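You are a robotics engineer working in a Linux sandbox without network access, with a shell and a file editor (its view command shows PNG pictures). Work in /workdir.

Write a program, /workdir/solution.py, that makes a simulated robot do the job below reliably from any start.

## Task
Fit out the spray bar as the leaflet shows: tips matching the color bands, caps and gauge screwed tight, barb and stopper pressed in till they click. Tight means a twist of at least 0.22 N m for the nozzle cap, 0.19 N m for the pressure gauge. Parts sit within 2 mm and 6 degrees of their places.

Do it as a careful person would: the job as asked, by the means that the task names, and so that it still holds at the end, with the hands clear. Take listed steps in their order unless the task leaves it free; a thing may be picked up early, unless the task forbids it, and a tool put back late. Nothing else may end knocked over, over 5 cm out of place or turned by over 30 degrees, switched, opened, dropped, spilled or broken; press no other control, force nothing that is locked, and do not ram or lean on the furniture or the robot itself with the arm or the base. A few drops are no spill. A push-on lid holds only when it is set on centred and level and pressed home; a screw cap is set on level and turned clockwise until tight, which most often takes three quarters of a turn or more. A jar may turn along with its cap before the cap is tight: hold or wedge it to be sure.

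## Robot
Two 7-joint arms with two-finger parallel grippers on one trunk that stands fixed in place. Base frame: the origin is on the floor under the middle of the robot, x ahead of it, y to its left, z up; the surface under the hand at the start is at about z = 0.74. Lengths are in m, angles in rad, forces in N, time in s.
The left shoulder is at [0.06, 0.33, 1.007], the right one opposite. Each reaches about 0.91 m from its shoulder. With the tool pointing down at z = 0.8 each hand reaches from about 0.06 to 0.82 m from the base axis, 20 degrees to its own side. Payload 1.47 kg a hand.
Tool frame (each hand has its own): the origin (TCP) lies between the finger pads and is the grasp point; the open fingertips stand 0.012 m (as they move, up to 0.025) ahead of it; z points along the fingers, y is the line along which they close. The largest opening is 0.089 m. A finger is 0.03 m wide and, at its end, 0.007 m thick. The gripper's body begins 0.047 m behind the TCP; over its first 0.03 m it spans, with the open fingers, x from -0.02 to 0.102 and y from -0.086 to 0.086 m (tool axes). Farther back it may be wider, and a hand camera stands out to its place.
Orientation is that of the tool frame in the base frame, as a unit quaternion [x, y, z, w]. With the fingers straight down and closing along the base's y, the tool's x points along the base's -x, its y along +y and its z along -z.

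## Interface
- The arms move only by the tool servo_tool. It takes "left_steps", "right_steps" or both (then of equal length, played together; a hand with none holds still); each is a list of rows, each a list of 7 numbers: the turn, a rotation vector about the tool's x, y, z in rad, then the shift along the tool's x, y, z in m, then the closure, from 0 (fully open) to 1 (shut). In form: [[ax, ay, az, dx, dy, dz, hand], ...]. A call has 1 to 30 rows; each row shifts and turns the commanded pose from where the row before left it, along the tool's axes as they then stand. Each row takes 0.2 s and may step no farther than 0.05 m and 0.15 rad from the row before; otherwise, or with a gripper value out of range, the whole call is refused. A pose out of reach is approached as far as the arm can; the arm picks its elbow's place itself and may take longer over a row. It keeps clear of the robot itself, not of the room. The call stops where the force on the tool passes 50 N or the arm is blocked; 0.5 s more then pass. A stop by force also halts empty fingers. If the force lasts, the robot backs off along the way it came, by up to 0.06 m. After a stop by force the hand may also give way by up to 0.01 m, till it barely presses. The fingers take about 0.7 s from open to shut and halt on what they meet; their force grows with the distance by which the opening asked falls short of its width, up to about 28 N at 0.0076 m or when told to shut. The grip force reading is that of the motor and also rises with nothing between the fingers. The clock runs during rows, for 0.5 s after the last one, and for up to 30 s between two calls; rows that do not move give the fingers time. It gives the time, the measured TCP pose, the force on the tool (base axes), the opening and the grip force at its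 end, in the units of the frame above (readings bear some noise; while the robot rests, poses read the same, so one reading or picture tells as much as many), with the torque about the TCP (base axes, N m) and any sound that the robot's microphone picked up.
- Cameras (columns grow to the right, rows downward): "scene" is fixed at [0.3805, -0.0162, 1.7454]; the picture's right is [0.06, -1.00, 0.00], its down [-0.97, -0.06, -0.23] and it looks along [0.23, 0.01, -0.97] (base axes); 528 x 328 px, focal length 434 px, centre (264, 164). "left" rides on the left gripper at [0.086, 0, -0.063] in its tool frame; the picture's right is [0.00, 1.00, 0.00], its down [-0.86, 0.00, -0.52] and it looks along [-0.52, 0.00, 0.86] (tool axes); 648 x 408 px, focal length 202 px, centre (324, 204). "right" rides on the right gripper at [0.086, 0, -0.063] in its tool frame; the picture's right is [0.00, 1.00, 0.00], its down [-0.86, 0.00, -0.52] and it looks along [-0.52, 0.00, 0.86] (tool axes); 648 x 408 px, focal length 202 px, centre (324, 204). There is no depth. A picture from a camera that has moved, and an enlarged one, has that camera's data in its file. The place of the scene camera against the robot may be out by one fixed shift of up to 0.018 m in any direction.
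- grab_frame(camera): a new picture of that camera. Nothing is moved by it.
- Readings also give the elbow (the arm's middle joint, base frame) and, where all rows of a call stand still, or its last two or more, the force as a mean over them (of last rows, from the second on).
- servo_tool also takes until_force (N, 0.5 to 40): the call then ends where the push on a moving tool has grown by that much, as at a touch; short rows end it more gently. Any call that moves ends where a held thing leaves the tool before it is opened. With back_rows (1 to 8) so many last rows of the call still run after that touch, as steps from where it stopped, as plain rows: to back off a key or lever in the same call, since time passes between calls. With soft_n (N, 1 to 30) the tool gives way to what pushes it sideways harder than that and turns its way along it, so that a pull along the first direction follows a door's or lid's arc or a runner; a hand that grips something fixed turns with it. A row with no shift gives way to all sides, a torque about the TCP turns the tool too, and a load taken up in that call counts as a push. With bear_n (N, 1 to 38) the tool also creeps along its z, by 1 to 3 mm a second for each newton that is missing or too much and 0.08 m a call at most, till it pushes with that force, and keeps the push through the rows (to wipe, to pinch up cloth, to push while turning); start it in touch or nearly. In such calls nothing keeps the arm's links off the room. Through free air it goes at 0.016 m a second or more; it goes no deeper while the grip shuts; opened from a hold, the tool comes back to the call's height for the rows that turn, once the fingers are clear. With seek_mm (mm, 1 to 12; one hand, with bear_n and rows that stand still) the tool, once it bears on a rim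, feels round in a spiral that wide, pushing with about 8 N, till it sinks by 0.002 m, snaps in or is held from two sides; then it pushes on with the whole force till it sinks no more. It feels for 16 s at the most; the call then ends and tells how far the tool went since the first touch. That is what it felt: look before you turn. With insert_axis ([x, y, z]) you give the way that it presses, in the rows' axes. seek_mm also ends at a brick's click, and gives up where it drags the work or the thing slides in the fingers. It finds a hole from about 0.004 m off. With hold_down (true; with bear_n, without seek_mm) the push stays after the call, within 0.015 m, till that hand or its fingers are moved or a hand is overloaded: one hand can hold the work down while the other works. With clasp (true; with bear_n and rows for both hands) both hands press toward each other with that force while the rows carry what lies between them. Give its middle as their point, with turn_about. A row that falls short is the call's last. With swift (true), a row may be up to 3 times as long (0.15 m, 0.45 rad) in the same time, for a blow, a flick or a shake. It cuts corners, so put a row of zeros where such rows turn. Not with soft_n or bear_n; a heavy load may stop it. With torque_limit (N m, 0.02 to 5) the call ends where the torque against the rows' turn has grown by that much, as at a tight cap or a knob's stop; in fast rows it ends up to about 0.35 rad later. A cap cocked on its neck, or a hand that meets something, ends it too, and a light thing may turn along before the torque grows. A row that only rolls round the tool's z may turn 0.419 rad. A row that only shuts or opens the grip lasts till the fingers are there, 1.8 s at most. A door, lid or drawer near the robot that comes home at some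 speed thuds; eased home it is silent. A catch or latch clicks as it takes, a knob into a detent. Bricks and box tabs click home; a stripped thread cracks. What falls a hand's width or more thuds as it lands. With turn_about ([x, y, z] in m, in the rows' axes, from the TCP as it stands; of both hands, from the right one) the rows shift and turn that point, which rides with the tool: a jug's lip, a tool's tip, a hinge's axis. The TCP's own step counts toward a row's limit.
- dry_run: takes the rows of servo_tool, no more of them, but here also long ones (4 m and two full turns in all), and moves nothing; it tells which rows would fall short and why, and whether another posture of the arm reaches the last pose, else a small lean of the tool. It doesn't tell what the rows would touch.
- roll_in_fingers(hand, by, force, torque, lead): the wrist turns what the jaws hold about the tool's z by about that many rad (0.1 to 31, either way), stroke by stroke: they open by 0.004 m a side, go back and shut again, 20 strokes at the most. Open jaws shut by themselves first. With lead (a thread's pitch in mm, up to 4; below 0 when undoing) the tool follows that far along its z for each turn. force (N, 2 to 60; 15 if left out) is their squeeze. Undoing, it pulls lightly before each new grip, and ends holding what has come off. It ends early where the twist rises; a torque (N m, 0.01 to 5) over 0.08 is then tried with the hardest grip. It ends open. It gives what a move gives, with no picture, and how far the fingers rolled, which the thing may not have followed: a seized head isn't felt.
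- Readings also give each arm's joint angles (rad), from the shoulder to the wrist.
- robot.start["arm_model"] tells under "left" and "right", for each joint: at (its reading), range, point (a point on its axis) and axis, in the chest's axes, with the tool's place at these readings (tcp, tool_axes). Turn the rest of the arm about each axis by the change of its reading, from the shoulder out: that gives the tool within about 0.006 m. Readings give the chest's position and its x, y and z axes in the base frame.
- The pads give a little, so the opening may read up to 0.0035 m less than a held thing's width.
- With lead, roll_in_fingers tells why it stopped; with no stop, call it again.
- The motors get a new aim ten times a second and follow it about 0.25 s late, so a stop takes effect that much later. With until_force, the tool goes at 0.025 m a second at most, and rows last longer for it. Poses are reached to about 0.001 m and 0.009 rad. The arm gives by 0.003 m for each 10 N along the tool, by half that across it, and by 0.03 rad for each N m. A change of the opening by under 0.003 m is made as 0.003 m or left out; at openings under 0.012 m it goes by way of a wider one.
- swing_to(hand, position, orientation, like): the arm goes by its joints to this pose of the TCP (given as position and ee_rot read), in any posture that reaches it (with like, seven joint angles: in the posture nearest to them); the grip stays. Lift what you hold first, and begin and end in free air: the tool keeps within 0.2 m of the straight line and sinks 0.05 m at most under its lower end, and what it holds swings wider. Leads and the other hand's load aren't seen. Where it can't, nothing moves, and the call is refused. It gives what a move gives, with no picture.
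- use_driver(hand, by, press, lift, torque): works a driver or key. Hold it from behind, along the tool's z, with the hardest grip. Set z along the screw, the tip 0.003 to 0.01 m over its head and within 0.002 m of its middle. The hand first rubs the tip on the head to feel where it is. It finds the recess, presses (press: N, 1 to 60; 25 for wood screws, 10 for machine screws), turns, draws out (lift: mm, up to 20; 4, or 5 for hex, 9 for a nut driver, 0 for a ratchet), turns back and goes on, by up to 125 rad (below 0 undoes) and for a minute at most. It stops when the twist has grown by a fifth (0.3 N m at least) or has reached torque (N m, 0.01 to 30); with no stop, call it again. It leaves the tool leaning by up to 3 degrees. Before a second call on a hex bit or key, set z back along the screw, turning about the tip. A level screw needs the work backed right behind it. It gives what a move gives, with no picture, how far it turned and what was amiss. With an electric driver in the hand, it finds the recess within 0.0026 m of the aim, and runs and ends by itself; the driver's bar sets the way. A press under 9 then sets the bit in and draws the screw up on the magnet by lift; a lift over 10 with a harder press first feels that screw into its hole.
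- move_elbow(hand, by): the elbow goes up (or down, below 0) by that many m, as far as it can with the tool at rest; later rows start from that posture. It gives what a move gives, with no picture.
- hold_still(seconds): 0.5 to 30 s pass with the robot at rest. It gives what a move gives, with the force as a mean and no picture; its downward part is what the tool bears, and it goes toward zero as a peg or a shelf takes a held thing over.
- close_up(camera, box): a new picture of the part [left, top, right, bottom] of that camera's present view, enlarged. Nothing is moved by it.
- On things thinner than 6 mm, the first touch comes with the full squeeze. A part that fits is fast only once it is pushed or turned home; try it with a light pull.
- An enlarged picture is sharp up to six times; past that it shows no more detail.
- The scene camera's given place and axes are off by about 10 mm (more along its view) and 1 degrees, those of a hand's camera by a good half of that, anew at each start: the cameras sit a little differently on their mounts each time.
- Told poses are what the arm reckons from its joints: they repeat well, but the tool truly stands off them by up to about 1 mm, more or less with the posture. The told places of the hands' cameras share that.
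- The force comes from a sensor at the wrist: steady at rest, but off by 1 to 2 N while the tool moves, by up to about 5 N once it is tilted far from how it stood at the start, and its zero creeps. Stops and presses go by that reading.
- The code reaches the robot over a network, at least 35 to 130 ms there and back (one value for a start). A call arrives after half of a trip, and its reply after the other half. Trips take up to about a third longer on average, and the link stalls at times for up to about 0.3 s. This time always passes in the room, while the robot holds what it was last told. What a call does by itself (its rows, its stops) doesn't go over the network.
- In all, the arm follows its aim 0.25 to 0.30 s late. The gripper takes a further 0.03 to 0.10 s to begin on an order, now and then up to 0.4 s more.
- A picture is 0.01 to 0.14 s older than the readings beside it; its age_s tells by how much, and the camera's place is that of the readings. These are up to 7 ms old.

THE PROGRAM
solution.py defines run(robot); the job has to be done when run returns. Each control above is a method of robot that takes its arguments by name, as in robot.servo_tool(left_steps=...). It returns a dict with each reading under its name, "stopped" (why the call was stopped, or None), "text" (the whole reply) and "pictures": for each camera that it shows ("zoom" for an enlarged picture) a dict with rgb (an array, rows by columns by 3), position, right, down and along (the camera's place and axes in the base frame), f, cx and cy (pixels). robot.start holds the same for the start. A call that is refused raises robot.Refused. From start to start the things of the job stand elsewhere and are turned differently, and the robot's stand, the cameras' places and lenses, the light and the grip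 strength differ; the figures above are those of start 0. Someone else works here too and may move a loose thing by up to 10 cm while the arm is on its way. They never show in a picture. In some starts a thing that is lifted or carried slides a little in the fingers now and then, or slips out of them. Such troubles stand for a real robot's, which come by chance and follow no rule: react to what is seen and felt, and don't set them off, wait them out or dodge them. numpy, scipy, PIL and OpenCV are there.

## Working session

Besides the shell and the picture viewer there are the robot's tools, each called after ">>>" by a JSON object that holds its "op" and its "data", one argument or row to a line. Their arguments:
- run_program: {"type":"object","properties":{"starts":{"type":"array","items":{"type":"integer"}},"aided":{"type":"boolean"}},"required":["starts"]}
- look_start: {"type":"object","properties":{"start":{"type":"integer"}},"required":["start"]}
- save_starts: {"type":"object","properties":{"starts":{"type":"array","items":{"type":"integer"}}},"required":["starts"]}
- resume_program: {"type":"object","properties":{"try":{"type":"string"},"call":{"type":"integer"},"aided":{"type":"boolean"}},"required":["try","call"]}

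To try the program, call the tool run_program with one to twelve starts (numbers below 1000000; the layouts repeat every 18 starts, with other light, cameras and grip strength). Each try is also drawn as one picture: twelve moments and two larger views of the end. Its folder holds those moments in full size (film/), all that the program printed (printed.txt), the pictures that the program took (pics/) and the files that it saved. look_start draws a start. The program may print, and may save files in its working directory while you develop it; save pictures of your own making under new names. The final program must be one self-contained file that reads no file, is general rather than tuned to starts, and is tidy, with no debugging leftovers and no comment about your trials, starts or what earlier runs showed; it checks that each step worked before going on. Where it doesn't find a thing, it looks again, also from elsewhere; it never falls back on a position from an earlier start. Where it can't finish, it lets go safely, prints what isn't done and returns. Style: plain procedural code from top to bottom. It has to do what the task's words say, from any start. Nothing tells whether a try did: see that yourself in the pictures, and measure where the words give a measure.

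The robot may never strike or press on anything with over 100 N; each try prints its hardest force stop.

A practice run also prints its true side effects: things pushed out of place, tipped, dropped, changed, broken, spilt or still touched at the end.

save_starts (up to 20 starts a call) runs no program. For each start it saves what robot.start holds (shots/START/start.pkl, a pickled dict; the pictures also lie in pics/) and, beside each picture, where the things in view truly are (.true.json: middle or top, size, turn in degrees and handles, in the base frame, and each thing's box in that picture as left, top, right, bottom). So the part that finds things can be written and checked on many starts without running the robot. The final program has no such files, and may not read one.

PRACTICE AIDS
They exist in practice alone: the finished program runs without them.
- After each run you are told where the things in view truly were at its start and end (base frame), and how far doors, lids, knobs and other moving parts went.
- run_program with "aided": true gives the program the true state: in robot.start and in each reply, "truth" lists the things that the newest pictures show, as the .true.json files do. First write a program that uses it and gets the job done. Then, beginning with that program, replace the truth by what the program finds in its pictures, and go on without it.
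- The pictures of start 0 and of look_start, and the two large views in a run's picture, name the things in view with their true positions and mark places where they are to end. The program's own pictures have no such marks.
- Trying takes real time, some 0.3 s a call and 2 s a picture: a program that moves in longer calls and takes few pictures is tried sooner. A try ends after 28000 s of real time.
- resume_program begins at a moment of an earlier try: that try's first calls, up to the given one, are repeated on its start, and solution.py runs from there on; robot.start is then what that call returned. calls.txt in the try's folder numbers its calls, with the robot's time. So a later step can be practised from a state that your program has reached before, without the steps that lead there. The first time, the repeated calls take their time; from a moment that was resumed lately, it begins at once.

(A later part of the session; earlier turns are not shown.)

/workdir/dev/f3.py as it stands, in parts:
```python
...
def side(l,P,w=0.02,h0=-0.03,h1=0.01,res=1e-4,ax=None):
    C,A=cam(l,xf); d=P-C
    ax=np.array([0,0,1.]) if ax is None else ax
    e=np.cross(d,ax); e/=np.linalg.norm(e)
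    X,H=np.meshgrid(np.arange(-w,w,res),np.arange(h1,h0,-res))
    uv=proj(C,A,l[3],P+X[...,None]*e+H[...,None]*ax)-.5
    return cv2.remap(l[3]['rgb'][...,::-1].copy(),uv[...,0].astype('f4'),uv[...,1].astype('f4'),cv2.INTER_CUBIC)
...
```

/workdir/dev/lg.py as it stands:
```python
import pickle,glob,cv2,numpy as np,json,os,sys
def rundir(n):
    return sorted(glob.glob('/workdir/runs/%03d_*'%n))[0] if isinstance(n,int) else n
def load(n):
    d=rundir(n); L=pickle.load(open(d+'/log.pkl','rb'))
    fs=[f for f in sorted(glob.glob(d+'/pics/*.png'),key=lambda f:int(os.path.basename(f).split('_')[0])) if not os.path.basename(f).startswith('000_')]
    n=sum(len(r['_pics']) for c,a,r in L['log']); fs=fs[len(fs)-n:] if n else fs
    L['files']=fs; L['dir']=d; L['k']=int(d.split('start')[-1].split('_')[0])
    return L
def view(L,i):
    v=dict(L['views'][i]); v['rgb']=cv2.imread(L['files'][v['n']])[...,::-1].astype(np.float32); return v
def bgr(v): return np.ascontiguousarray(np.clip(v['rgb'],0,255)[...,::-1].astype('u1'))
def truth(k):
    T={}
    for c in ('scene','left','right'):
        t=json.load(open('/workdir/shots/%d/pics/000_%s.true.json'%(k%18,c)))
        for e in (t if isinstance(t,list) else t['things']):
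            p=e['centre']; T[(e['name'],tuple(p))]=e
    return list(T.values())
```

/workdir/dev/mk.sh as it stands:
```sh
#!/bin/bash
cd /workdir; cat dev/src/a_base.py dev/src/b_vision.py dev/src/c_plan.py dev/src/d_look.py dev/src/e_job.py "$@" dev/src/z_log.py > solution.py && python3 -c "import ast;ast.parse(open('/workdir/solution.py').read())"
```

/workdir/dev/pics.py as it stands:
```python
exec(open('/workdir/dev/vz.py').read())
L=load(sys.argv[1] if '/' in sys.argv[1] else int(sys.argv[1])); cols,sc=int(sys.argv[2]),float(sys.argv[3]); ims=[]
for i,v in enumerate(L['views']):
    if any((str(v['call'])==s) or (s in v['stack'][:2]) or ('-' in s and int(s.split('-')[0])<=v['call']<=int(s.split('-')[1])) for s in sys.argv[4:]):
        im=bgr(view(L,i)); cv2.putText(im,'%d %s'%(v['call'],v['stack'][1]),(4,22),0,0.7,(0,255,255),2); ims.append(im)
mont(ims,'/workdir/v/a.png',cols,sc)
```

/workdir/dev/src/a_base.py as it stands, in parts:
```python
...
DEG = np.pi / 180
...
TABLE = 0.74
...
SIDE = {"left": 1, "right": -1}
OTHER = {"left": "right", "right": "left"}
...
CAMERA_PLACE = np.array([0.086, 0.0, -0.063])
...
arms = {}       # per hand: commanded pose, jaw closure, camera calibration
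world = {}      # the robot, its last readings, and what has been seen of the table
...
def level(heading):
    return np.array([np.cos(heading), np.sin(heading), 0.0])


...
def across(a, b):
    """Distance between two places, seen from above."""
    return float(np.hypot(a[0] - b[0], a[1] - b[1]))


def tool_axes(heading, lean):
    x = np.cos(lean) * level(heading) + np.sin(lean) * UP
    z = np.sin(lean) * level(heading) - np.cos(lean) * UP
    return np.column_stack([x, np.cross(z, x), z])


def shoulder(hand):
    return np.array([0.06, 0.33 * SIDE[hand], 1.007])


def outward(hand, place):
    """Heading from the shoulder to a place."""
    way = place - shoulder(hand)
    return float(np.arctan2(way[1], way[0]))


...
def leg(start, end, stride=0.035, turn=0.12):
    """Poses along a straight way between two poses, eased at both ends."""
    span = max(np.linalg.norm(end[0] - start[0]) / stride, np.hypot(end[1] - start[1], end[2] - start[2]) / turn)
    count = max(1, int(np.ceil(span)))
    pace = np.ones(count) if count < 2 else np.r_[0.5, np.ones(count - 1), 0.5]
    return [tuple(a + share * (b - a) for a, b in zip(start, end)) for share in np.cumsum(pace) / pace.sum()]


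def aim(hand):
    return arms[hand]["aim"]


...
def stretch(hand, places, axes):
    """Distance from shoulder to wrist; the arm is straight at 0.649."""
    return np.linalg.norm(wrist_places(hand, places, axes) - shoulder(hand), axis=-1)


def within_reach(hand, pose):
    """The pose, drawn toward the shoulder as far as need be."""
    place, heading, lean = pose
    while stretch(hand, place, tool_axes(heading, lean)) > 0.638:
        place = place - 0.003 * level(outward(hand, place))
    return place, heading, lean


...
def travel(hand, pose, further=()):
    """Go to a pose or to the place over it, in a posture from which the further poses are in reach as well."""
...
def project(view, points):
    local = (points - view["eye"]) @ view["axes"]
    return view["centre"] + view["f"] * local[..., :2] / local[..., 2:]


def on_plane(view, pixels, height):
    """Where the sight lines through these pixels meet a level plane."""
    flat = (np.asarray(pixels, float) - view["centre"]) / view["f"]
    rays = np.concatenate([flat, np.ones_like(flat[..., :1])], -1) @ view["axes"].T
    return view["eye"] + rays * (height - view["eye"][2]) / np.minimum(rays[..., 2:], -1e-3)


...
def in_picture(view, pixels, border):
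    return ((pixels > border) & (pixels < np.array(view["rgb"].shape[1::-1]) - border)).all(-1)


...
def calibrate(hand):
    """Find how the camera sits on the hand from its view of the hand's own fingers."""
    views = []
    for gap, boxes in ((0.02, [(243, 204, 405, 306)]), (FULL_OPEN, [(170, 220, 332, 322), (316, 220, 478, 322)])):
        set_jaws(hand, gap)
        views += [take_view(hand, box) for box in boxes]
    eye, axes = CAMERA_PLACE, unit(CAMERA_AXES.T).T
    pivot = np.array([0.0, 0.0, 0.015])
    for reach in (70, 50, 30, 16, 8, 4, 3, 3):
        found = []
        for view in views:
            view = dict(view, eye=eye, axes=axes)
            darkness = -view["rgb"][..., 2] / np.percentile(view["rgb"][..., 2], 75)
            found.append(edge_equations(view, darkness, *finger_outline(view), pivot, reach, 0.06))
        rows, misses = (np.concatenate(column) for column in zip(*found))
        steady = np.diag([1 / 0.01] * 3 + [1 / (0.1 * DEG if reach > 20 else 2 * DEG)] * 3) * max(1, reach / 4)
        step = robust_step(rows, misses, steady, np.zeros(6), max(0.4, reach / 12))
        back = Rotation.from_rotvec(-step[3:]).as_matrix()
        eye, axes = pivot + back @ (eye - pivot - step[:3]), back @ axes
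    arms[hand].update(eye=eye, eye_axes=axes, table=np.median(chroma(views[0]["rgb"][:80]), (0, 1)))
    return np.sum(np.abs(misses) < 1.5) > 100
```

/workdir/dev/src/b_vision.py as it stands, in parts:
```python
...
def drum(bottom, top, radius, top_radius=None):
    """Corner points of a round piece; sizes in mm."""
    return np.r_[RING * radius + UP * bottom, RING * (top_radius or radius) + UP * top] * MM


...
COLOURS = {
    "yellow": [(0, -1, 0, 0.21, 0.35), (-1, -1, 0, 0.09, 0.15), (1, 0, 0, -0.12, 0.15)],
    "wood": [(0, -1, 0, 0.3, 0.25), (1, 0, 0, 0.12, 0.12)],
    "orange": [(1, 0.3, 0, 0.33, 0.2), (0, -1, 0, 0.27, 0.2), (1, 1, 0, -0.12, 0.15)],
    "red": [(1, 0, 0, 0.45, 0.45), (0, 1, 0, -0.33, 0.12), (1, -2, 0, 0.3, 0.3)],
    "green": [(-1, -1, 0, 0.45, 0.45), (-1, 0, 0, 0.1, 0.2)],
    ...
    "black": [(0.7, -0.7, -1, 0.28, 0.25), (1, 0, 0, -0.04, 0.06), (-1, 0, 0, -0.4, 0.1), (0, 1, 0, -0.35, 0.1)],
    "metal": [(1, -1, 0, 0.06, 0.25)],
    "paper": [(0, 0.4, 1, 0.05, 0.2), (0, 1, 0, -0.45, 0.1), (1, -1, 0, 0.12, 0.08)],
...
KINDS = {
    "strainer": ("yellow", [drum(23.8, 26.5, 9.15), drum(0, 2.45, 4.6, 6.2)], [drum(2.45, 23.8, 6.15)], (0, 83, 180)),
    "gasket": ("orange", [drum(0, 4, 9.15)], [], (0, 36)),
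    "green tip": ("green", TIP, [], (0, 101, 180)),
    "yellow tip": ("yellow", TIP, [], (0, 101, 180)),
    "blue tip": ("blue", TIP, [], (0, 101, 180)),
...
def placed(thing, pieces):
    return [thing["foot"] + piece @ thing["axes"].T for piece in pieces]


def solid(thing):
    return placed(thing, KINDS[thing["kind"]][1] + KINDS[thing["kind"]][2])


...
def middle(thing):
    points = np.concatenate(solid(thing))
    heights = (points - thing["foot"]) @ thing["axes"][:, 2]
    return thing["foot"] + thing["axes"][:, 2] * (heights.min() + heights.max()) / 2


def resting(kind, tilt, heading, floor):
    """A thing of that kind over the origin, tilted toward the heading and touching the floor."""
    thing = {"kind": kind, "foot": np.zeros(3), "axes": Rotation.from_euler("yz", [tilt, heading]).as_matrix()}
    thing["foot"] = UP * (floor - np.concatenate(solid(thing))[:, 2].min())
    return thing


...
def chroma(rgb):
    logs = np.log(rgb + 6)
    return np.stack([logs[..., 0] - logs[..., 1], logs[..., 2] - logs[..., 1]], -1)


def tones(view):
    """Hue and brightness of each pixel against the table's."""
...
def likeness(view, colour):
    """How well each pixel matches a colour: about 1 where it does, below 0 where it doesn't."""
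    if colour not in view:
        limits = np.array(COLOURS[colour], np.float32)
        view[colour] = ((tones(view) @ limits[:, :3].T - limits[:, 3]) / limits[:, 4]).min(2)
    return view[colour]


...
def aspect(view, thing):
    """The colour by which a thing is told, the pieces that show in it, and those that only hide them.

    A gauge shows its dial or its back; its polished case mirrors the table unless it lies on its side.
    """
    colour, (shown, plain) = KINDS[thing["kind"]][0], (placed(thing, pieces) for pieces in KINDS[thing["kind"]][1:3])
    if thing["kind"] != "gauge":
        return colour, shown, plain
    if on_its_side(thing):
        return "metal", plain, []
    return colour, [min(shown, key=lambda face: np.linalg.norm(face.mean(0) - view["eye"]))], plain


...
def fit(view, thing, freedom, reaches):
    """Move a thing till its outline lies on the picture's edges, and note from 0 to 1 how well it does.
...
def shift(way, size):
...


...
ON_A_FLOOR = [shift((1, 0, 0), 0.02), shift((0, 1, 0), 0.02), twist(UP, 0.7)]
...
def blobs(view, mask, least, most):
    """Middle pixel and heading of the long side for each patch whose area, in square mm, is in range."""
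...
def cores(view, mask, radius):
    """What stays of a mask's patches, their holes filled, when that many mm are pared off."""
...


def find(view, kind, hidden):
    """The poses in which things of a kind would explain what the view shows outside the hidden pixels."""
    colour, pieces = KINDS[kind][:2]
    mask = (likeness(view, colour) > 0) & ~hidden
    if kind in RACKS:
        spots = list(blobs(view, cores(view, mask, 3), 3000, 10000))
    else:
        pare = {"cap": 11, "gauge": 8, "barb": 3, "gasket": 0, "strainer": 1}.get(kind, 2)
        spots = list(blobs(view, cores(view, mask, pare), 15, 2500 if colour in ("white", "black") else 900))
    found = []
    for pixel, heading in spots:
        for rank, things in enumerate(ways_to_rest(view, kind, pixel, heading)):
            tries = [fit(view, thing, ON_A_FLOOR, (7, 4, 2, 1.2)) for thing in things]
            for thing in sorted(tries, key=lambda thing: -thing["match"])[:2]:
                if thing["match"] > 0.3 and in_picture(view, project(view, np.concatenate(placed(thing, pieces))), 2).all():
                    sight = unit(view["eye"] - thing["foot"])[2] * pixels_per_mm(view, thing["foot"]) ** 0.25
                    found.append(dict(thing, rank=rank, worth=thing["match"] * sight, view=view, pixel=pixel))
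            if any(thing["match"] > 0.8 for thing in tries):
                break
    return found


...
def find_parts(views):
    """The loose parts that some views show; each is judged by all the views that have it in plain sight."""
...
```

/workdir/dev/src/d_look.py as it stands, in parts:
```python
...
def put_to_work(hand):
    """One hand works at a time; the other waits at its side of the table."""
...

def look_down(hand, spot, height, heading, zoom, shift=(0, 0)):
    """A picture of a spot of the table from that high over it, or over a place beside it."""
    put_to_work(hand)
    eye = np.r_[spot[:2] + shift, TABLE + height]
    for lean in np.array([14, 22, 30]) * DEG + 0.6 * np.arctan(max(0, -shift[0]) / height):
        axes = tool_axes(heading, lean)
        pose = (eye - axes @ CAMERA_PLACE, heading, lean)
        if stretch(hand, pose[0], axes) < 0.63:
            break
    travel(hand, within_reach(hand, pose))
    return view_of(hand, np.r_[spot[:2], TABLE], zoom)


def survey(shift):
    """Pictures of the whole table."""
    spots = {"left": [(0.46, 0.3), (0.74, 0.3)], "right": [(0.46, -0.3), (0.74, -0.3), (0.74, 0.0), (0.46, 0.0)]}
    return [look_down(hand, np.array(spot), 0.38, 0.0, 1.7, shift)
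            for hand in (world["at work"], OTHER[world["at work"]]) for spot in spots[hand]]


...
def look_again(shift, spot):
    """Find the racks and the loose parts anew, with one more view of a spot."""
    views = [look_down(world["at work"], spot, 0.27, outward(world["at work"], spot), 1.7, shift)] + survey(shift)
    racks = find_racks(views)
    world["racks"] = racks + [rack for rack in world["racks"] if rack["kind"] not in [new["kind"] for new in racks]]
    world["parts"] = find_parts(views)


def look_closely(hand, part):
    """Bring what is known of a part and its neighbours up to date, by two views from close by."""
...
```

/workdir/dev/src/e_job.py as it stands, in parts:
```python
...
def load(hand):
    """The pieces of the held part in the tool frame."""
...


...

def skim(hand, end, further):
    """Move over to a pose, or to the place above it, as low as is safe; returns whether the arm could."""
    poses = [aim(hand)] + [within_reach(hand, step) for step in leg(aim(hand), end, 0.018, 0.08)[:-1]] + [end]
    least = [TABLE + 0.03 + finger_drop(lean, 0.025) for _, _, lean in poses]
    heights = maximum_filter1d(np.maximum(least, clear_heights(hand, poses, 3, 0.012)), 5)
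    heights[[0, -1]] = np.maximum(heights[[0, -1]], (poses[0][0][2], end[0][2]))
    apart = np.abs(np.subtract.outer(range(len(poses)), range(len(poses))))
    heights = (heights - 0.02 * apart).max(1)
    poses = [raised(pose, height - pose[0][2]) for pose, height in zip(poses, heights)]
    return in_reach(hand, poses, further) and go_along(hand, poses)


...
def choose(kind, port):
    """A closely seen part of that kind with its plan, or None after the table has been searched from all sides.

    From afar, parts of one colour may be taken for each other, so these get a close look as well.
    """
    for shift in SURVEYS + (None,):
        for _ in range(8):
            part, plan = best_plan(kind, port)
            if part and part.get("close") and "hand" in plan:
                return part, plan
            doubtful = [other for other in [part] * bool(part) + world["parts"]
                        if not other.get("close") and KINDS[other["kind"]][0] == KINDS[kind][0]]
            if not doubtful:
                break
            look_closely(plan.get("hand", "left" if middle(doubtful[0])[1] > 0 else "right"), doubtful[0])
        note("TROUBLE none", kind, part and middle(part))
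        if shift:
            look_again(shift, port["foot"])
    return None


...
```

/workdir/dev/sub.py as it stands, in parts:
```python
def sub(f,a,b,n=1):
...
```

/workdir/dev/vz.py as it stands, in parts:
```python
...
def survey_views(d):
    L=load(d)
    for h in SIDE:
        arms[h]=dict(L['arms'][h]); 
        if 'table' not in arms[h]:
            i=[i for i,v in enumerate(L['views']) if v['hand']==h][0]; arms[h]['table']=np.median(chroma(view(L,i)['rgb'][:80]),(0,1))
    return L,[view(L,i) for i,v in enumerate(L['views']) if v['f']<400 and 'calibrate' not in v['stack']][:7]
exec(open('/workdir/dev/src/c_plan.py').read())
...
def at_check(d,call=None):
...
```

View /workdir/v/a.png

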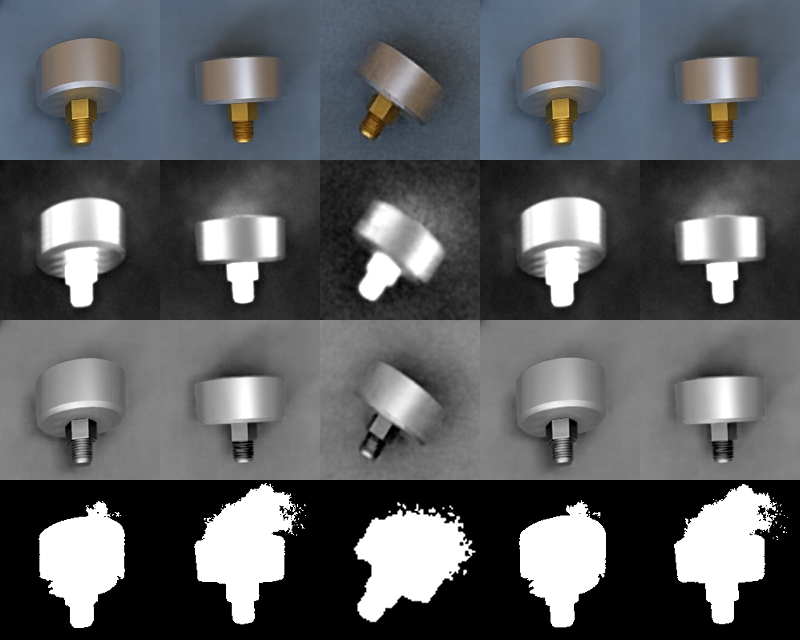

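```bash
cd /workdir; cat > /tmp/a.py <<'E'
exec(open('/workdir/dev/vz.py').read())
D=[]
L=at_check('runs/030_start63',745)
vs=[view(L,i) for i,v in enumerate(L['views']) if 745<=v['call']<=900]
g=on_plane(vs[1],np.array([322,175.]),TABLE+0.025)
vs=[v for v in vs if in_picture(v,project(v,g),30)]
for v in vs: tones(v)
D+=[(v,g) for v in vs]
print(len(D))
import itertools
for wb,r in itertools.product((0,0.3,0.6,1.0),(24.9,23.5,22.5)):
    COLOURS['metal']=[(1,-1,wb,0.08,0.25)]
    K=KINDS['gauge']; KINDS['gauge']=(K[0],K[1],[drum(22.5,44,r)]+K[2][1:],K[3])
    out=[]
    for v,g in D:
        v.pop('metal',None); v.pop(('metal',),None)
        best=None
        for h in np.arange(8)*np.pi/4:
            t=resting('gauge',np.pi/2,h,TABLE); t['foot'][2]=TABLE+0.0249; c=solid(t)[2].mean(0); t['foot']=t['foot']+(g-c)*(1,1,0)
            f=fit(v,t,ON_A_FLOOR,(7,4,2,1.2))
            if best is None or f['match']>best['match']: best=f
        out.append((best['match'],*(middle(best)[:2]*1e3),np.degrees(np.arctan2(best['axes'][1,2],best['axes'][0,2]))))
    out=np.array(out); print(wb,r,out[:,0].round(2),out[:,1:].std(0).round(1))
E
python3 /tmp/a.py; grep -n "gauge" runs/027_start42/notes.txt | cut -c1-170
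```

```text
12
0 24.9 [0.46 0.57 0.57 0.45 0.47 0.64 0.56 0.47 0.51 0.65 0.44 0.56] [0.6 0.6 1.7]
0 23.5 [0.54 0.59 0.57 0.53 0.58 0.66 0.64 0.55 0.55 0.66 0.53 0.49] [0.5 0.6 1.9]
0 22.5 [0.58 0.65 0.61 0.58 0.68 0.61 0.65 0.6  0.59 0.61 0.58 0.55] [0.6 0.3 2.3]
0.3 24.9 [0.39 0.49 0.58 0.39 0.5  0.67 0.45 0.4  0.51 0.67 0.39 0.53] [0.5 0.4 0.3]
0.3 23.5 [0.48 0.52 0.58 0.49 0.51 0.69 0.57 0.48 0.51 0.7  0.5  0.53] [0.7 0.6 1.6]
0.3 22.5 [0.55 0.6  0.63 0.55 0.6  0.66 0.61 0.56 0.6  0.67 0.56 0.62] [0.7 0.3 1. ]
0.6 24.9 [0.37 0.49 0.5  0.36 0.51 0.64 0.39 0.38 0.49 0.61 0.37 0.52] [0.6 0.4 0.7]
0.6 23.5 [0.49 0.53 0.49 0.5  0.52 0.66 0.45 0.49 0.52 0.63 0.5  0.53] [1.  0.8 2.7]
0.6 22.5 [0.51 0.62 0.59 0.53 0.62 0.64 0.51 0.52 0.62 0.68 0.53 0.62] [0.8 0.3 1. ]
1.0 24.9 [0.35 0.5  0.42 0.35 0.51 0.6  0.34 0.35 0.49 0.57 0.35 0.48] [0.7 0.3 1.3]
1.0 23.5 [0.46 0.55 0.46 0.47 0.54 0.61 0.41 0.47 0.53 0.6  0.47 0.54] [1.1 0.9 2.5]
1.0 22.5 [0.5  0.62 0.54 0.51 0.61 0.61 0.44 0.5  0.61 0.61 0.51 0.61] [1.  0.6 1.4]
2: 951 6 PLAN gauge [624.9, -264.5] 180 relay left 4.41 [-50.0, 55.0, 35.0, -35.0] 18.5 8.0 0.91
3: 965 11 hover gauge [-2.8, -2.4, 0.0] 0.73
7: 996 29 close [('gauge', 0.42)]
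8: 996 29 PLAN gauge [527.1, 3.1] 90  left 2.36 [-143.9, -35.0, -10.0, 55.0] 16.5 -6.0 1.0
9:1004 34 hover gauge [0.7, -1.4, 0.0] 0.42
12:1025 46 held gauge [1.3, 0.1] 0.58 slid [-0.9, -0.6, -1.7] 2.9 0.65 48.7
13:1025 47 port gauge port [2.8, 0.2] 0.92
```

```bash
cd /workdir; cat > /tmp/a.py <<'E'
exec(open('/workdir/dev/vz.py').read())
import glob,re
for d in sorted(glob.glob('/workdir/runs/030_*'))+sorted(glob.glob('/workdir/runs/023_*')):
    L=load(d); R=[]
    for i,(c,a,r) in enumerate(L['log']):
        if 'left_position' not in r: continue
        for h in SIDE:
            ax=Rotation.from_quat(r[h+'_ee_rot']).as_matrix()
            R.append((stretch(h,np.array(r[h+'_position']),ax),i+1,h[0],r[h+'_elbow'],r[h+'_joint angles'][3],r[h+'_position']))
    R=[r for r in R if r[1]>6]
    m=min(R); e=min(R,key=lambda r:r[3][0]); y=max(R,key=lambda r:abs(r[3][1]))
    lean=[(i+1) for i,(c,a,r) in enumerate(L['log']) if 'leant on' in r.get('text','')]
    print(L['k'],'min stretch %.3f'%m[0],m[1:3],np.round(m[3],2),'j4 %.2f'%m[4],np.round(m[5],2),'| ex',np.round(e[3],2),'| ey',np.round(y[3],2),lean[:4])
print(L['start']['arm_model']['right'])
E
python3 /tmp/a.py | cut -c1-900
```

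```text
52 min stretch 0.268 (821, 'l') [-0.16  0.41  1.19] j4 2.69 [0.34 0.37 1.03] | ex [-0.16  0.41  1.19] | ey [-0.09 -0.47  1.22] []
53 min stretch 0.201 (492, 'l') [-0.11  0.3   1.25] j4 2.90 [0.35 0.18 0.91] | ex [-0.11  0.3   1.25] | ey [ 0.   -0.42  1.29] []
54 min stretch 0.137 (952, 'r') [-0.17 -0.49  1.12] j4 3.15 [ 0.27 -0.23  0.91] | ex [-0.22 -0.42  1.06] | ey [ 0.18 -0.49  1.23] [952, 953, 954, 963]
55 min stretch 0.152 (890, 'r') [-0.14 -0.46  1.18] j4 3.07 [ 0.32 -0.28  0.91] | ex [-0.14 -0.46  1.18] | ey [0.1  0.6  1.13] []
56 min stretch 0.192 (788, 'r') [-0.09 -0.44  1.24] j4 2.93 [ 0.37 -0.31  0.91] | ex [-0.09 -0.34  1.26] | ey [ 0.12 -0.59  1.13] []
57 min stretch 0.154 (716, 'r') [-0.18 -0.4   1.17] j4 3.05 [ 0.32 -0.41  0.91] | ex [-0.18 -0.4   1.17] | ey [ 0.17 -0.5   1.23] []
58 min stretch 0.269 (456, 'l') [-0.16  0.42  1.19] j4 2.69 [0.34 0.37 1.03] | ex [-0.16  0.42  1.19] | ey [-0.09 -0.47  1.22] []
59 min stretch 0.175 (937, 'r') [-0.15 -0.34  1.22] j4 2.99 [ 0.3  -0.16  0.91] | ex [-0.15 -0.34  1.22] | ey [ 0.23 -0.44  1.22] []
60 min stretch 0.210 (413, 'l') [-0.1   0.32  1.26] j4 2.87 [0.35 0.15 0.91] | ex [-0.1   0.32  1.26] | ey [0.21 0.47 1.23] []
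61 min stretch 0.215 (125, 'r') [-0.09 -0.35  1.26] j4 2.85 [ 0.29 -0.08  0.91] | ex [-0.09 -0.35  1.26] | ey [0.22 0.46 1.22] []
62 min stretch 0.195 (897, 'r') [-0.07 -0.44  1.25] j4 2.92 [ 0.37 -0.24  0.91] | ex [-0.09  0.34  1.26] | ey [-0.07 -0.44  1.25] []
63 min stretch 0.135 (897, 'r') [-0.22 -0.33  1.12] j4 3.13 [ 0.28 -0.22  0.91] | ex [-0.22 -0.33  1.12] | ey [0.12 0.56 1.19] []
36 min stretch 0.203 (774, 'r') [-0.07 -0.38  1.27] j4 2.92 [ 0.35 -0.17  0.91] | ex [-0.13 -0.54  1.12] | ey [-0.12 -0.54  1.12] [811, 812, 813, 814]
37 min stretch 0.164 (670, 'r') [-0.15 -0.28  1.21] j4 3.06 [ 0.32 -0.43  0.91] | ex [-0.15 -0.28  1.21] | ey [ 0.03 -0.5   1.25] []
38 min stretch 0.208 (509, 'r') [-0.12 -0.43  1.23] j4 2.85 [ 0.37 -0.45  0.91] | ex [-0.12 -0.43  1.23] | ey [ 0.11 -0.6   1.13] []
39 min stretch 0.154 (297, 'r') [-0.15 -0.43  1.2 ] j4 3.09 [ 0.27 -0.16  0.91] | ex [-0.15 -0.27  1.21] | ey [ 0.24 -0.53  1.13] []
40 min stretch 0.181 (761, 'r') [-0.12 -0.36  1.25] j4 3.00 [ 0.36 -0.25  0.91] | ex [-0.12 -0.36  1.25] | ey [ 0.26 -0.46  1.19] []
41 min stretch 0.224 (59, 'l') [-0.01  0.42  1.28] j4 2.85 [0.34 0.12 0.91] | ex [-0.15  0.27  1.21] | ey [-0.02 -0.59  1.14] []
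42 min stretch 0.210 (302, 'l') [0.04 0.52 1.23] j4 2.85 [0.35 0.15 0.91] | ex [-0.16  0.35  1.2 ] | ey [0.03 0.55 1.21] []
44 min stretch 0.188 (756, 'r') [-0.09 -0.22  1.24] j4 2.95 [ 0.36 -0.38  0.91] | ex [-0.09  0.36  1.26] | ey [ 0.16 -0.49  1.24] []
46 min stretch 0.309 (87, 'r') [-0.  -0.3  1.3] j4 2.54 [0.29 0.06 0.91] | ex [-0.09 -0.31  1.26] | ey [0.16 0.57 1.15] []
48 min stretch 0.264 (314, 'l') [-0.14  0.48  1.16] j4 2.69 [0.34 0.37 1.03] | ex [-0.16  0.36  1.2 ] | ey [-0.03 -0.57  1.15] [359]
49 min stretch 0.251 (574, 'r') [-0.03 -0.42  1.28] j4 2.73 [ 0.44 -0.39  0.91] | ex [-0.16  0.36  1.2 ] | ey [-0.03 -0.57  1.16] []
51 min stretch 0.146 (299, 'r') [-0.18 -0.42  1.16] j4 3.10 [ 0.26 -0.16  0.91] | ex [-0.18 -0.42  1.16] | ey [-0.07 -0.5   1.21] []
{'at': [1.34809, -0.65973, -0.73618, 2.04832, -0.42446, 1.61042, -2.43194], 'range': [[-3.05433, 3.05433], [-2.02458, 2.05949], [-3.05433, 3.05433], [-0.05236, 3.15905], [-3.05433, 3.05433], [-1.65806, 3.10669], [-3.05433, 3.05433]], 'point': [[0.06, -0.33, 0.0], [0.06, -0.33, 0.0], [0.0203, -0.5052, 0.2315], [0.0615, -0.483, 0.2554], [0.34, -0.2864, 0.3397], [0.34, -0.2864, 0.3397], [0.3977, -0.2369, 0.2427]], 'axis': [[0.0, 0.0, 1.0], [-0.9753, 0.2209, 0.0], [-0.1354, -0.5978, 0.7901], [-0.6056, 0.6811, 0.4116], [0.7587, 0.6502, 0.0402], [-0.6507, 0.7593, 0.0001], [0.0004, 0.0005, -1.0]], 'slides': [False, False, False, False, False, False, False], 'tcp': [0.3978, -0.2368, 0.0929], 'tool_axes': [[-1.0, 0.0011, -0.0004], [0.0011, 1.0, 0.0005], [0.0004, 0.0005, -1.0]]}
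```

View /workdir/runs/030_start58/film.png

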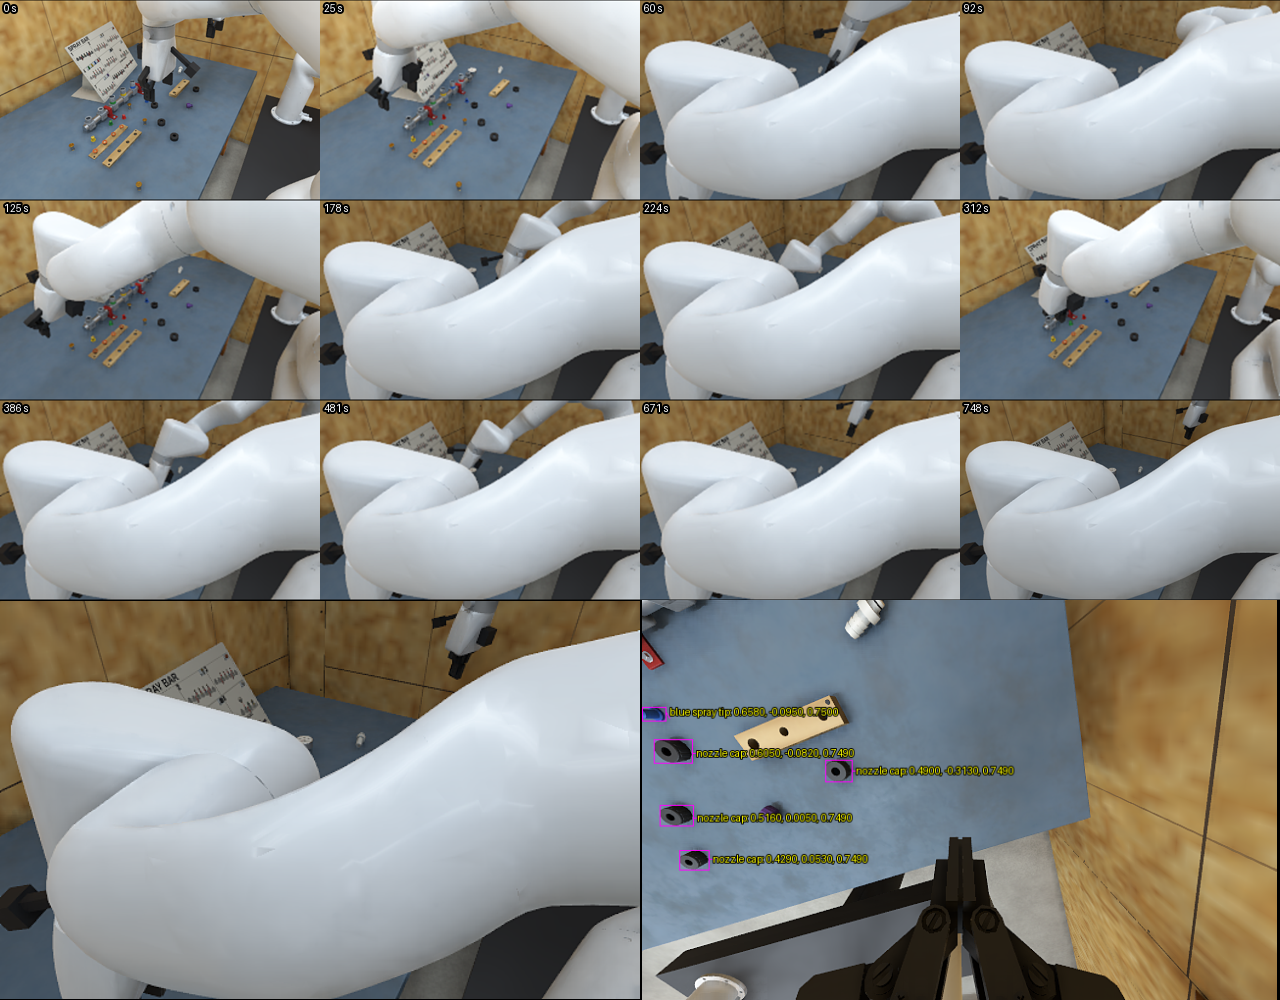

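```bash
cd /workdir; grep -n "gasket\|TROUBLE" runs/030_start58/notes.txt | head -12 | cut -c1-200; python3 dev/pics.py runs/030_start58 2 1 386-392; cat dev/t38.py
```

```text
37: 250 194 PLAN gasket [639.4, 269.8] 0  left 2.04 [-10.0, 30.0, -20.0, 30.0] -0.5 0.0 0.67
38: 268 203 hover gasket [0.4, 0.1, 0.0] 0.95
41: 281 213 held gasket [0.5, -0.1] 0.74 slid [0.7, -0.1, 1.3] 5.96 0.8 18.4
44: 292 225 sits gasket [-0.2, -0.2, 4.7] 0.86
48: 316 242 close [('gasket', 0.77)]
49: 316 242 PLAN gasket [639.0, 220.3] 0  left 1.44 [-10.0, 30.0, -30.0, 30.0] -0.5 0.0 0.67
50: 321 247 hover gasket [0.7, -0.3, 0.0] 0.91
53: 333 254 TROUBLE the left arm stopped on its way: stopped in row 16 (left hand): the held thing left the tool; the commanded pose is now the measured one [0.7, 0.0, 0.9]
54: 338 261 sits gasket [-0.4, -0.4, 2.9] 0.0
55: 388 297 close [('gasket', 0.75)]
56: 388 297 PLAN gasket [640.5, 170.4] 0  right 1.33 [40.0, 35.0, 20.0, 35.0] -0.5 -2.0 0.73
57: 392 302 hover gasket [0.3, -0.9, 0.0] 0.91
exec(open('/workdir/dev/vz.py').read())
import glob
rng=np.random.default_rng(int(sys.argv[1])); N=int(sys.argv[2]); runs=[d for d in sorted(glob.glob('/workdir/runs/023_*')) if d[-2:] in('37','38','39','40','44','51')]
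Ls=[load(d) for d in runs]
def collides(p):
    maps=height_maps(p['foot'],[q for q in obstacles(None)]); pts=np.concatenate(solid(p)); corner,layers=maps
    c=np.round((pts[:,:2]-corner)/MM).astype(int); return (layers[0][c[:,0],c[:,1]]>TABLE+1e-4).any()
res=[]
for n in range(N):
    L=Ls[rng.integers(len(Ls))]; k=list(L['chk'])[rng.integers(19)]; w,a,e=pickle.loads(L['chk'][k]); g=world.get('grips',{}); world.clear(); world.update(w,grips=g); arms.update(a)
    kind=e['tag']; inlet,gp,*nz,fl=world['ports']; port={'gauge':gp,'barb':inlet,'stopper':fl}.get(kind) or [p for p in nz if not any(h['kind'].split()[-1]==kind.split()[-1] for h in p['holds'])][0]
    old=[p for p in world['parts'] if p['kind']==kind][:1]; world['parts']=[p for p in world['parts'] if not any(p is o for o in old)]
    tilts={'strainer':(83,),'gasket':(0,),'cap':(0,90),'gauge':(50,90,180),'barb':(97,),'stopper':(90,65,180)}.get(kind,(0,101,101,180))
    while True:
        p=resting(kind,rng.choice(tilts)*DEG,rng.uniform(-np.pi,np.pi),TABLE); dx=rng.choice([-1,-1,1])*rng.uniform(0.02,0.07); p['foot'][:2]+=port['foot'][:2]+(dx,rng.normal(0,0.04))-middle(p)[:2]
        if not collides(p): break
    world['parts'].append(p); t=time.time()
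    r=plan_fitting(p,port); how='fit'
    if not r: r=plan_relay(p,port); how='relay'
    if not r: r=plan_pinch(p); how='pinch'
    if not r: how='NONE'
    res.append(how)
    if how in('NONE','pinch'): print(L['k'],kind,'bar',round(port['foot'][0],2),'dx %.0f y %.0f'%(dx*1e3,middle(p)[1]*1e3),'tilt',round(np.degrees(np.arccos(p['axes'][2,2].clip(-1,1)))),'hd',round(np.degrees(np.arctan2(p['axes'][1,2],p['axes'][0,2]))),how,'%.0fs'%(time.time()-t),flush=True)
print({h:res.count(h) for h in set(res)})
```

View /workdir/v/a.png

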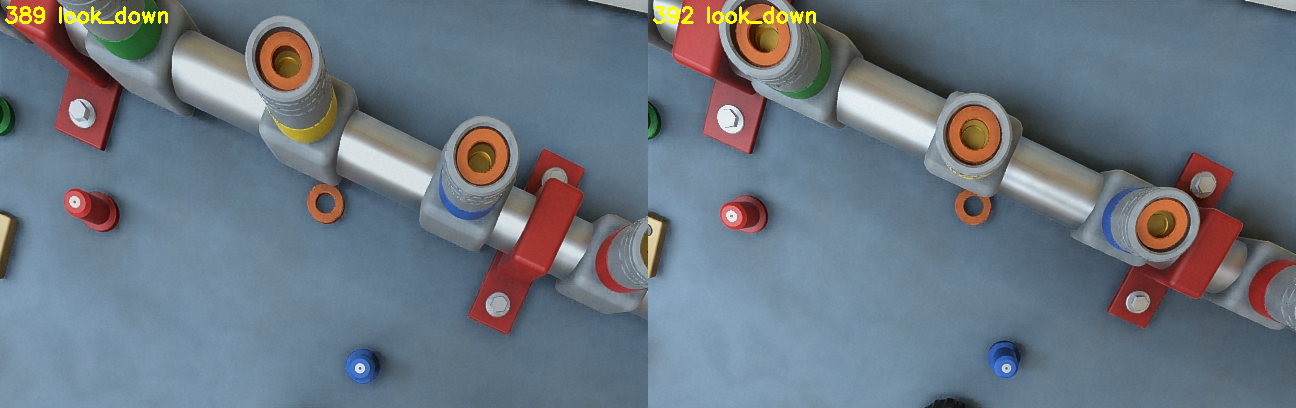

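```bash
cd /workdir; cat > /tmp/a.py <<'E'
exec(open('/workdir/dev/vz.py').read())
import glob,re
for d in sorted(glob.glob('/workdir/runs/0[123]*')):
    try: L=load(d)
    except Exception: continue
    for i,(c,a,r) in enumerate(L['log']):
        if 'left the tool' in r.get('text',''):
            h='left' if 'left_steps' in a or a.get('hand')=='left' else 'right'
            notes=[n for n in L.get('notes',[]) if len(n.split())>2 and n.split()[1].isdigit()]
            plans=[n for n in notes if 'PLAN' in n]; b=[n for n in plans if int(n.split()[1])<=i][-1:]; 
            kind=b[0].split('PLAN')[1].split('[')[0] if b else ''
            af=[n for n in plans if int(n.split()[1])>i and kind in n][:3]
            bar=pickle.loads(L['chk'][min(L['chk'])])[0]['bar']['foot'][:2].round(2) if L.get('chk') else ''
            print(os.path.basename(d),i+1,c[:5],kind,'from',b and re.findall(r'\[.*?\]',b[0])[0],'at',np.round(r[h+'_position'],3),'bar',bar,'next',[re.findall(r'\[.*?\] *\d+',n)[0] for n in af],r.get('heard') or '')
E
python3 /tmp/a.py 2>&1 | cut -c1-250
```

```text
Traceback (most recent call last):
  File "/tmp/a.py", line 14, in <module>
    print(os.path.basename(d),i+1,c[:5],kind,'from',b and re.findall(r'\[.*?\]',b[0])[0],'at',np.round(r[h+'_position'],3),'bar',bar,'next',[re.findall(r'\[.*?\] *\d+',n)[0] for n in af],r.get('heard') or '')
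                                                                                                                                             ~~~~~~~~~~~~~~~~~~~~~~~~~~~~~^^^
IndexError: list index out of range
```

```bash
cd /workdir; sed -i "s/\[re.findall(r'\\\\\[.\*?\\\\\] \*\\\\d+',n)\[0\] for n in af\]/[n.split('PLAN')[1].replace(kind,'')[:26] for n in af]/" /tmp/a.py; python3 /tmp/a.py 2>&1 | cut -c1-250
```

```text
018_start2 303 servo  green tip  from [593.9, -92.8] at [ 0.71  -0.025  0.909] bar [ 0.75 -0.08] next ['[720.5, -34.3] relay right', '[470.8, 20.3] relay left 2', '[436.1, 118.1]  right 1.31'] thud
018_start2 351 servo  green tip  from [470.8, 20.3] at [0.458 0.119 0.883] bar [ 0.75 -0.08] next ['[436.1, 118.1]  right 1.31'] thud
019_start1 311 servo  barb  from [426.8, -358.5] at [0.407 0.12  0.91 ] bar [ 0.7  -0.03] next [] thud
019_start2 56 servo  strainer  from [768.1, 184.2] at [0.47  0.08  0.812] bar [ 0.75 -0.08] next ['[427.3, -3.7]  right 0.8 ['] 
019_start2 352 servo  barb  from [489.0, -11.6] at [0.749 0.134 0.878] bar [ 0.75 -0.08] next [] 
019_start3 329 servo  barb  from [496.7, -309.0] at [0.68  0.041 0.845] bar [ 0.7  -0.18] next [] 
019_start5 107 servo  gasket  from [585.1, 153.5] at [ 0.692 -0.185  0.854] bar [ 0.7  -0.03] next ['[589.6, 119.6]  right 1.32'] 
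022_start0 77 servo  gasket  from [586.1, 217.7] at [0.696 0.09  0.869] bar [0.7  0.01] next [] 
023_start49 244 servo  gasket  from [689.1, 206.4] at [ 0.741 -0.245  0.856] bar [ 0.8  -0.09] next ['[742.6, -233.0] 0  right 2'] 
023_start51 245 servo  gasket  from [588.6, 52.3] at [ 0.601 -0.013  0.801] bar [ 0.7  -0.19] next ['[593.0, 45.0] 0  right 3.7'] 
023_start51 580 servo  cap  from [406.8, -347.4] at [ 0.656 -0.335  0.863] bar [ 0.7  -0.19] next ['[643.0, -335.0] 0  right 1'] 
023_start51 886 servo  stopper  from [396.8, 70.3] at [ 0.542 -0.193  0.799] bar [ 0.7  -0.19] next ['[521.0, -151.0] 0  right 0'] 
029_start48 170 servo  strainer  from [528.2, 19.9] at [ 0.61  -0.037  0.82 ] bar [0.8  0.01] next ['[566.5, -9.2] 0  right 0.1'] 
030_start53 341 servo  gasket  from [590.7, 169.8] at [ 0.649 -0.083  0.84 ] bar [0.7  0.01] next ['[649.8, -33.3] 0  left 2.7'] 
030_start58 254 servo  gasket  from [639.0, 220.3] at [ 0.712 -0.012  0.856] bar [ 0.75 -0.03] next ['[640.5, 170.4] 0  right 1.', '[639.8, 120.1] 0  right 1.'] 
030_start59 236 servo  gasket  from [588.7, 269.1] at [0.633 0.122 0.805] bar [ 0.7  -0.03] next ['[595.2, 234.3] 0  right 3.', '[628.7, 153.0] 0  right 2.', '[588.6, 118.8] 0  right 1.'] 
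```

```bash
cd /workdir; cp -r dev/src dev/src_030; python3 - <<'E'
exec(open('/workdir/dev/sub.py').read())
sub('a_base.py','''    """The pose, drawn toward the shoulder as far as need be."""
    place, heading, lean = pose
    while stretch(hand, place, tool_axes(heading, lean)) > 0.638:
        place = place - 0.003 * level(outward(hand, place))
    return place, heading, lean
''','''    """The pose, moved toward the shoulder or away from it till the arm is neither straight nor folded up."""
    place, heading, lean = pose
    while stretch(hand, place, tool_axes(heading, lean)) > 0.638:
        place = place - 0.003 * level(outward(hand, place))
    while stretch(hand, place, tool_axes(heading, lean)) < 0.24:
        place = place + 0.003 * level(outward(hand, place))
    return place, heading, lean
''')
sub('a_base.py','''    arms[hand].update(eye=eye, eye_axes=axes, table=np.median(chroma(views[0]["rgb"][:80]), (0, 1)))''','''    arms[hand].update(eye=eye, eye_axes=axes)''')
sub('b_vision.py','''    "metal": [(1, -1, 0, 0.06, 0.25)],''','''    "metal": [(1, -1, 0.3, 0.08, 0.25)],''')
sub('b_vision.py','''    A gauge shows its dial or its back; its polished case mirrors the table unless it lies on its side.
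''','''    A gauge shows its dial or its back.  On its side it shows its stem and the middle of its case,
    whose polished flanks mirror the table.
''')
sub('b_vision.py','''        return "metal", plain, []''','''        return "metal", placed(thing, [drum(22.5, 44, 22.5)]) + plain[1:], []''')
sub('b_vision.py','''        spots = list(blobs(view, cores(view, mask, pare), 15, 2500 if colour in ("white", "black") else 900))
''','''        spots = list(blobs(view, cores(view, mask, pare), 15, 2500 if colour in ("white", "black") else 900))
    if kind == "gauge":
        spots += blobs(view, cores(view, (likeness(view, "metal") > 0.4) & ~hidden, 8), 100, 1500)
''')
sub('d_look.py','''def look_down(hand, spot, height, heading, zoom, shift=(0, 0)):
    """A picture of a spot of the table from that high over it, or over a place beside it."""
    put_to_work(hand)
    eye = np.r_[spot[:2] + shift, TABLE + height]
    for lean in np.array([14, 22, 30]) * DEG + 0.6 * np.arctan(max(0, -shift[0]) / height):
        axes = tool_axes(heading, lean)
        pose = (eye - axes @ CAMERA_PLACE, heading, lean)
        if stretch(hand, pose[0], axes) < 0.63:
            break
    travel(hand, within_reach(hand, pose))
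''','''def hand_for(spot, wish):
    """The hand to look at a spot with: the one wished for, unless the other is much better placed."""
    return min(SIDE, key=lambda hand: abs(across(spot, shoulder(hand)) - 0.56) - 0.16 * (hand == wish))


def look_down(hand, spot, height, heading, zoom, shift=(0, 0)):
    """A picture of a spot of the table from that high over it, or over a place beside it."""
    put_to_work(hand)
    eye = np.r_[spot[:2] + shift, TABLE + height]
    leans = np.array([14, 22, 30, 7, 0]) * DEG + 0.6 * np.arctan(max(0, -shift[0]) / height)
    poses = [(eye - tool_axes(heading, lean) @ CAMERA_PLACE, heading, lean) for lean in leans]
    pose = min(poses, key=lambda pose: max(0.18, abs(stretch(hand, pose[0], tool_axes(*pose[1:])) - 0.45)))
    travel(hand, within_reach(hand, pose))
''')
sub('d_look.py','''    """Pictures of the whole table."""
    spots = {"left": [(0.46, 0.3), (0.74, 0.3)], "right": [(0.46, -0.3), (0.74, -0.3), (0.74, 0.0), (0.46, 0.0)]}
    return [look_down(hand, np.array(spot), 0.38, 0.0, 1.7, shift)
            for hand in (world["at work"], OTHER[world["at work"]]) for spot in spots[hand]]
''','''    """Pictures of the whole table; they also tell each camera the table's hue."""
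    spots = {"left": [(0.46, 0.3), (0.74, 0.3)], "right": [(0.46, -0.3), (0.74, -0.3), (0.74, 0.0), (0.46, 0.0)]}
    views = []
    for hand in (world["at work"], OTHER[world["at work"]]):
        own = [look_down(hand, np.array(spot), 0.38, 0.0, 1.7, shift) for spot in spots[hand]]
        arms[hand]["table"] = np.median(np.concatenate([chroma(view["rgb"]).reshape(-1, 2) for view in own]), 0)
        views += own
    return views
''')
sub('d_look.py','''    views = [look_down(world["at work"], spot, 0.27, outward(world["at work"], spot), 1.7, shift)] + survey(shift)
''','''    hand = hand_for(spot, world["at work"])
    views = [look_down(hand, spot, 0.27, outward(hand, spot), 1.7, shift)] + survey(shift)
''')
sub('e_job.py','''            look_closely(plan.get("hand", "left" if middle(doubtful[0])[1] > 0 else "right"), doubtful[0])''','''            look_closely(hand_for(middle(doubtful[0]), plan.get("hand", world["at work"])), doubtful[0])''')
sub('e_job.py','''def skim(hand, end, further):
    """Move over to a pose, or to the place above it, as low as is safe; returns whether the arm could."""
    poses = [aim(hand)] + [within_reach(hand, step) for step in leg(aim(hand), end, 0.018, 0.08)[:-1]] + [end]
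''','''def off_the_bar(poses):
    """The same way bent so that it runs over the open table and leaves and meets the bar steeply."""
    bar = world["bar"]
    front = -bar["axes"][:, 0] * np.sign(bar["axes"][0, 0])
    out, along = (np.array([(pose[0] - bar["foot"]) @ way for pose in poses]) for way in (front, bar["axes"][:, 1]))
    least = np.minimum(0.12, np.min([out[end] + 2 * np.abs(along - along[end]) for end in (0, -1)], 0))
    return [(place + front * more, heading, lean) for (place, heading, lean), more in zip(poses, np.maximum(0, least - out))]


def skim(hand, end, further):
    """Move over to a pose, or to the place above it, as low as is safe; returns whether the arm could."""
    poses = [aim(hand)] + leg(aim(hand), end, 0.015, 0.08)
    poses = off_the_bar(poses) if arms[hand]["held"] else poses
    poses[1:-1] = [within_reach(hand, pose) for pose in poses[1:-1]]
''')
E
python3 - <<'E'
s=open('/workdir/dev/vz.py').read()
s=s.replace('''        if 'table' not in arms[h]:
            i=[i for i,v in enumerate(L['views']) if v['hand']==h][0]; arms[h]['table']=np.median(chroma(view(L,i)['rgb'][:80]),(0,1))
''','''        own=[view(L,i) for i,v in [(i,v) for i,v in enumerate(L['views']) if v['f']<400 and 'calibrate' not in v['stack']][:6] if v['hand']==h]
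        arms[h]['table']=np.median(np.concatenate([chroma(v['rgb']).reshape(-1,2) for v in own]),0)
''')
open('/workdir/dev/vz.py','w').write(s)
E
python3 dev/t40.py | tail -13
cat > /tmp/a.py <<'E'
exec(open('/workdir/dev/vz.py').read())
L=at_check('runs/030_start63',745)
for a,b in ((745,748),(760,790),(793,796)):
    vs=[view(L,i) for i,v in enumerate(L['views']) if a<=v['call']<=b]
    t=time.time(); ps=find_parts(vs)
    print(len(vs),'%.0fs'%(time.time()-t),[(p['kind'],(middle(p)[:2]*1e3).round().tolist(),round(np.degrees(np.arccos(p['axes'][2,2].clip(-1,1)))),round(p['agreed'],2)) for p in ps])
E
python3 /tmp/a.py
```

```text
51  l table [-0.12  0.1 ] cap [ 0.12 -0.06 -0.29]  r table [-0.12  0.1 ] cap [ 0.14 -0.09 -0.48]
52  l table [-0.15  0.1 ] cap -  r table [-0.16  0.13] cap [ 0.14 -0.1  -0.49]
53  l table [-0.07  0.05] cap [ 0.13 -0.09 -0.5 ]  r table [-0.12  0.07] cap [ 0.15 -0.1  -0.52]
54  l table [-0.13  0.07] cap [ 0.15 -0.1  -0.61]  r table [-0.14  0.09] cap [ 0.13 -0.09 -0.52]
55  l table [-0.1   0.05] cap [ 0.11 -0.06 -0.32]  r table [-0.09  0.02] cap [ 0.12 -0.07 -0.4 ]
56  l table [-0.17  0.08] cap -  r table [-0.17  0.08] cap [ 0.15 -0.11 -0.53]
57  l table [-0.07  0.01] cap [ 0.14 -0.1  -0.54]  r table [-0.09  0.02] cap [ 0.15 -0.1  -0.48]
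58  l table [-0.16  0.11] cap [ 0.15 -0.1  -0.59]  r table [-0.19  0.13] cap [ 0.13 -0.08 -0.43]
59  l table [-0.03  0.02] cap [ 0.15 -0.09 -0.59]  r table [-0.07  0.04] cap [ 0.14 -0.09 -0.52]
60  l table [-0.1   0.06] cap [ 0.14 -0.09 -0.51]  r table [-0.08  0.08] cap [ 0.13 -0.08 -0.42]
61  l table [-0.13  0.1 ] cap [ 0.15 -0.1  -0.6 ]  r table [-0.15  0.08] cap [ 0.13 -0.08 -0.37]
62  l table [-0.12  0.07] cap [ 0.16 -0.11 -0.56]  r table [-0.14  0.09] cap [ 0.12 -0.08 -0.42]
63  l table [-0.14  0.14] cap [ 0.17 -0.12 -0.59]  r table [-0.12  0.12] cap [ 0.16 -0.11 -0.53]
2 2s [('gauge', [490.0, -1.0], 90, 0.48)]
7 4s [('stopper', [585.0, 2.0], 90, 0.84), ('barb', [375.0, -121.0], 97, 0.69), ('gauge', [489.0, -1.0], 90, 0.51), ('cap', [726.0, -179.0], 90, 0.39), ('strainer', [722.0, -260.0], 180, 0.35)]
2 2s [('gauge', [491.0, -1.0], 90, 0.48)]
```

```bash
cd /workdir; dev/mk.sh; python3 -c "import ast;ast.parse(open('solution.py').read())"; wc -l solution.py
```

```text
1980 solution.py
```

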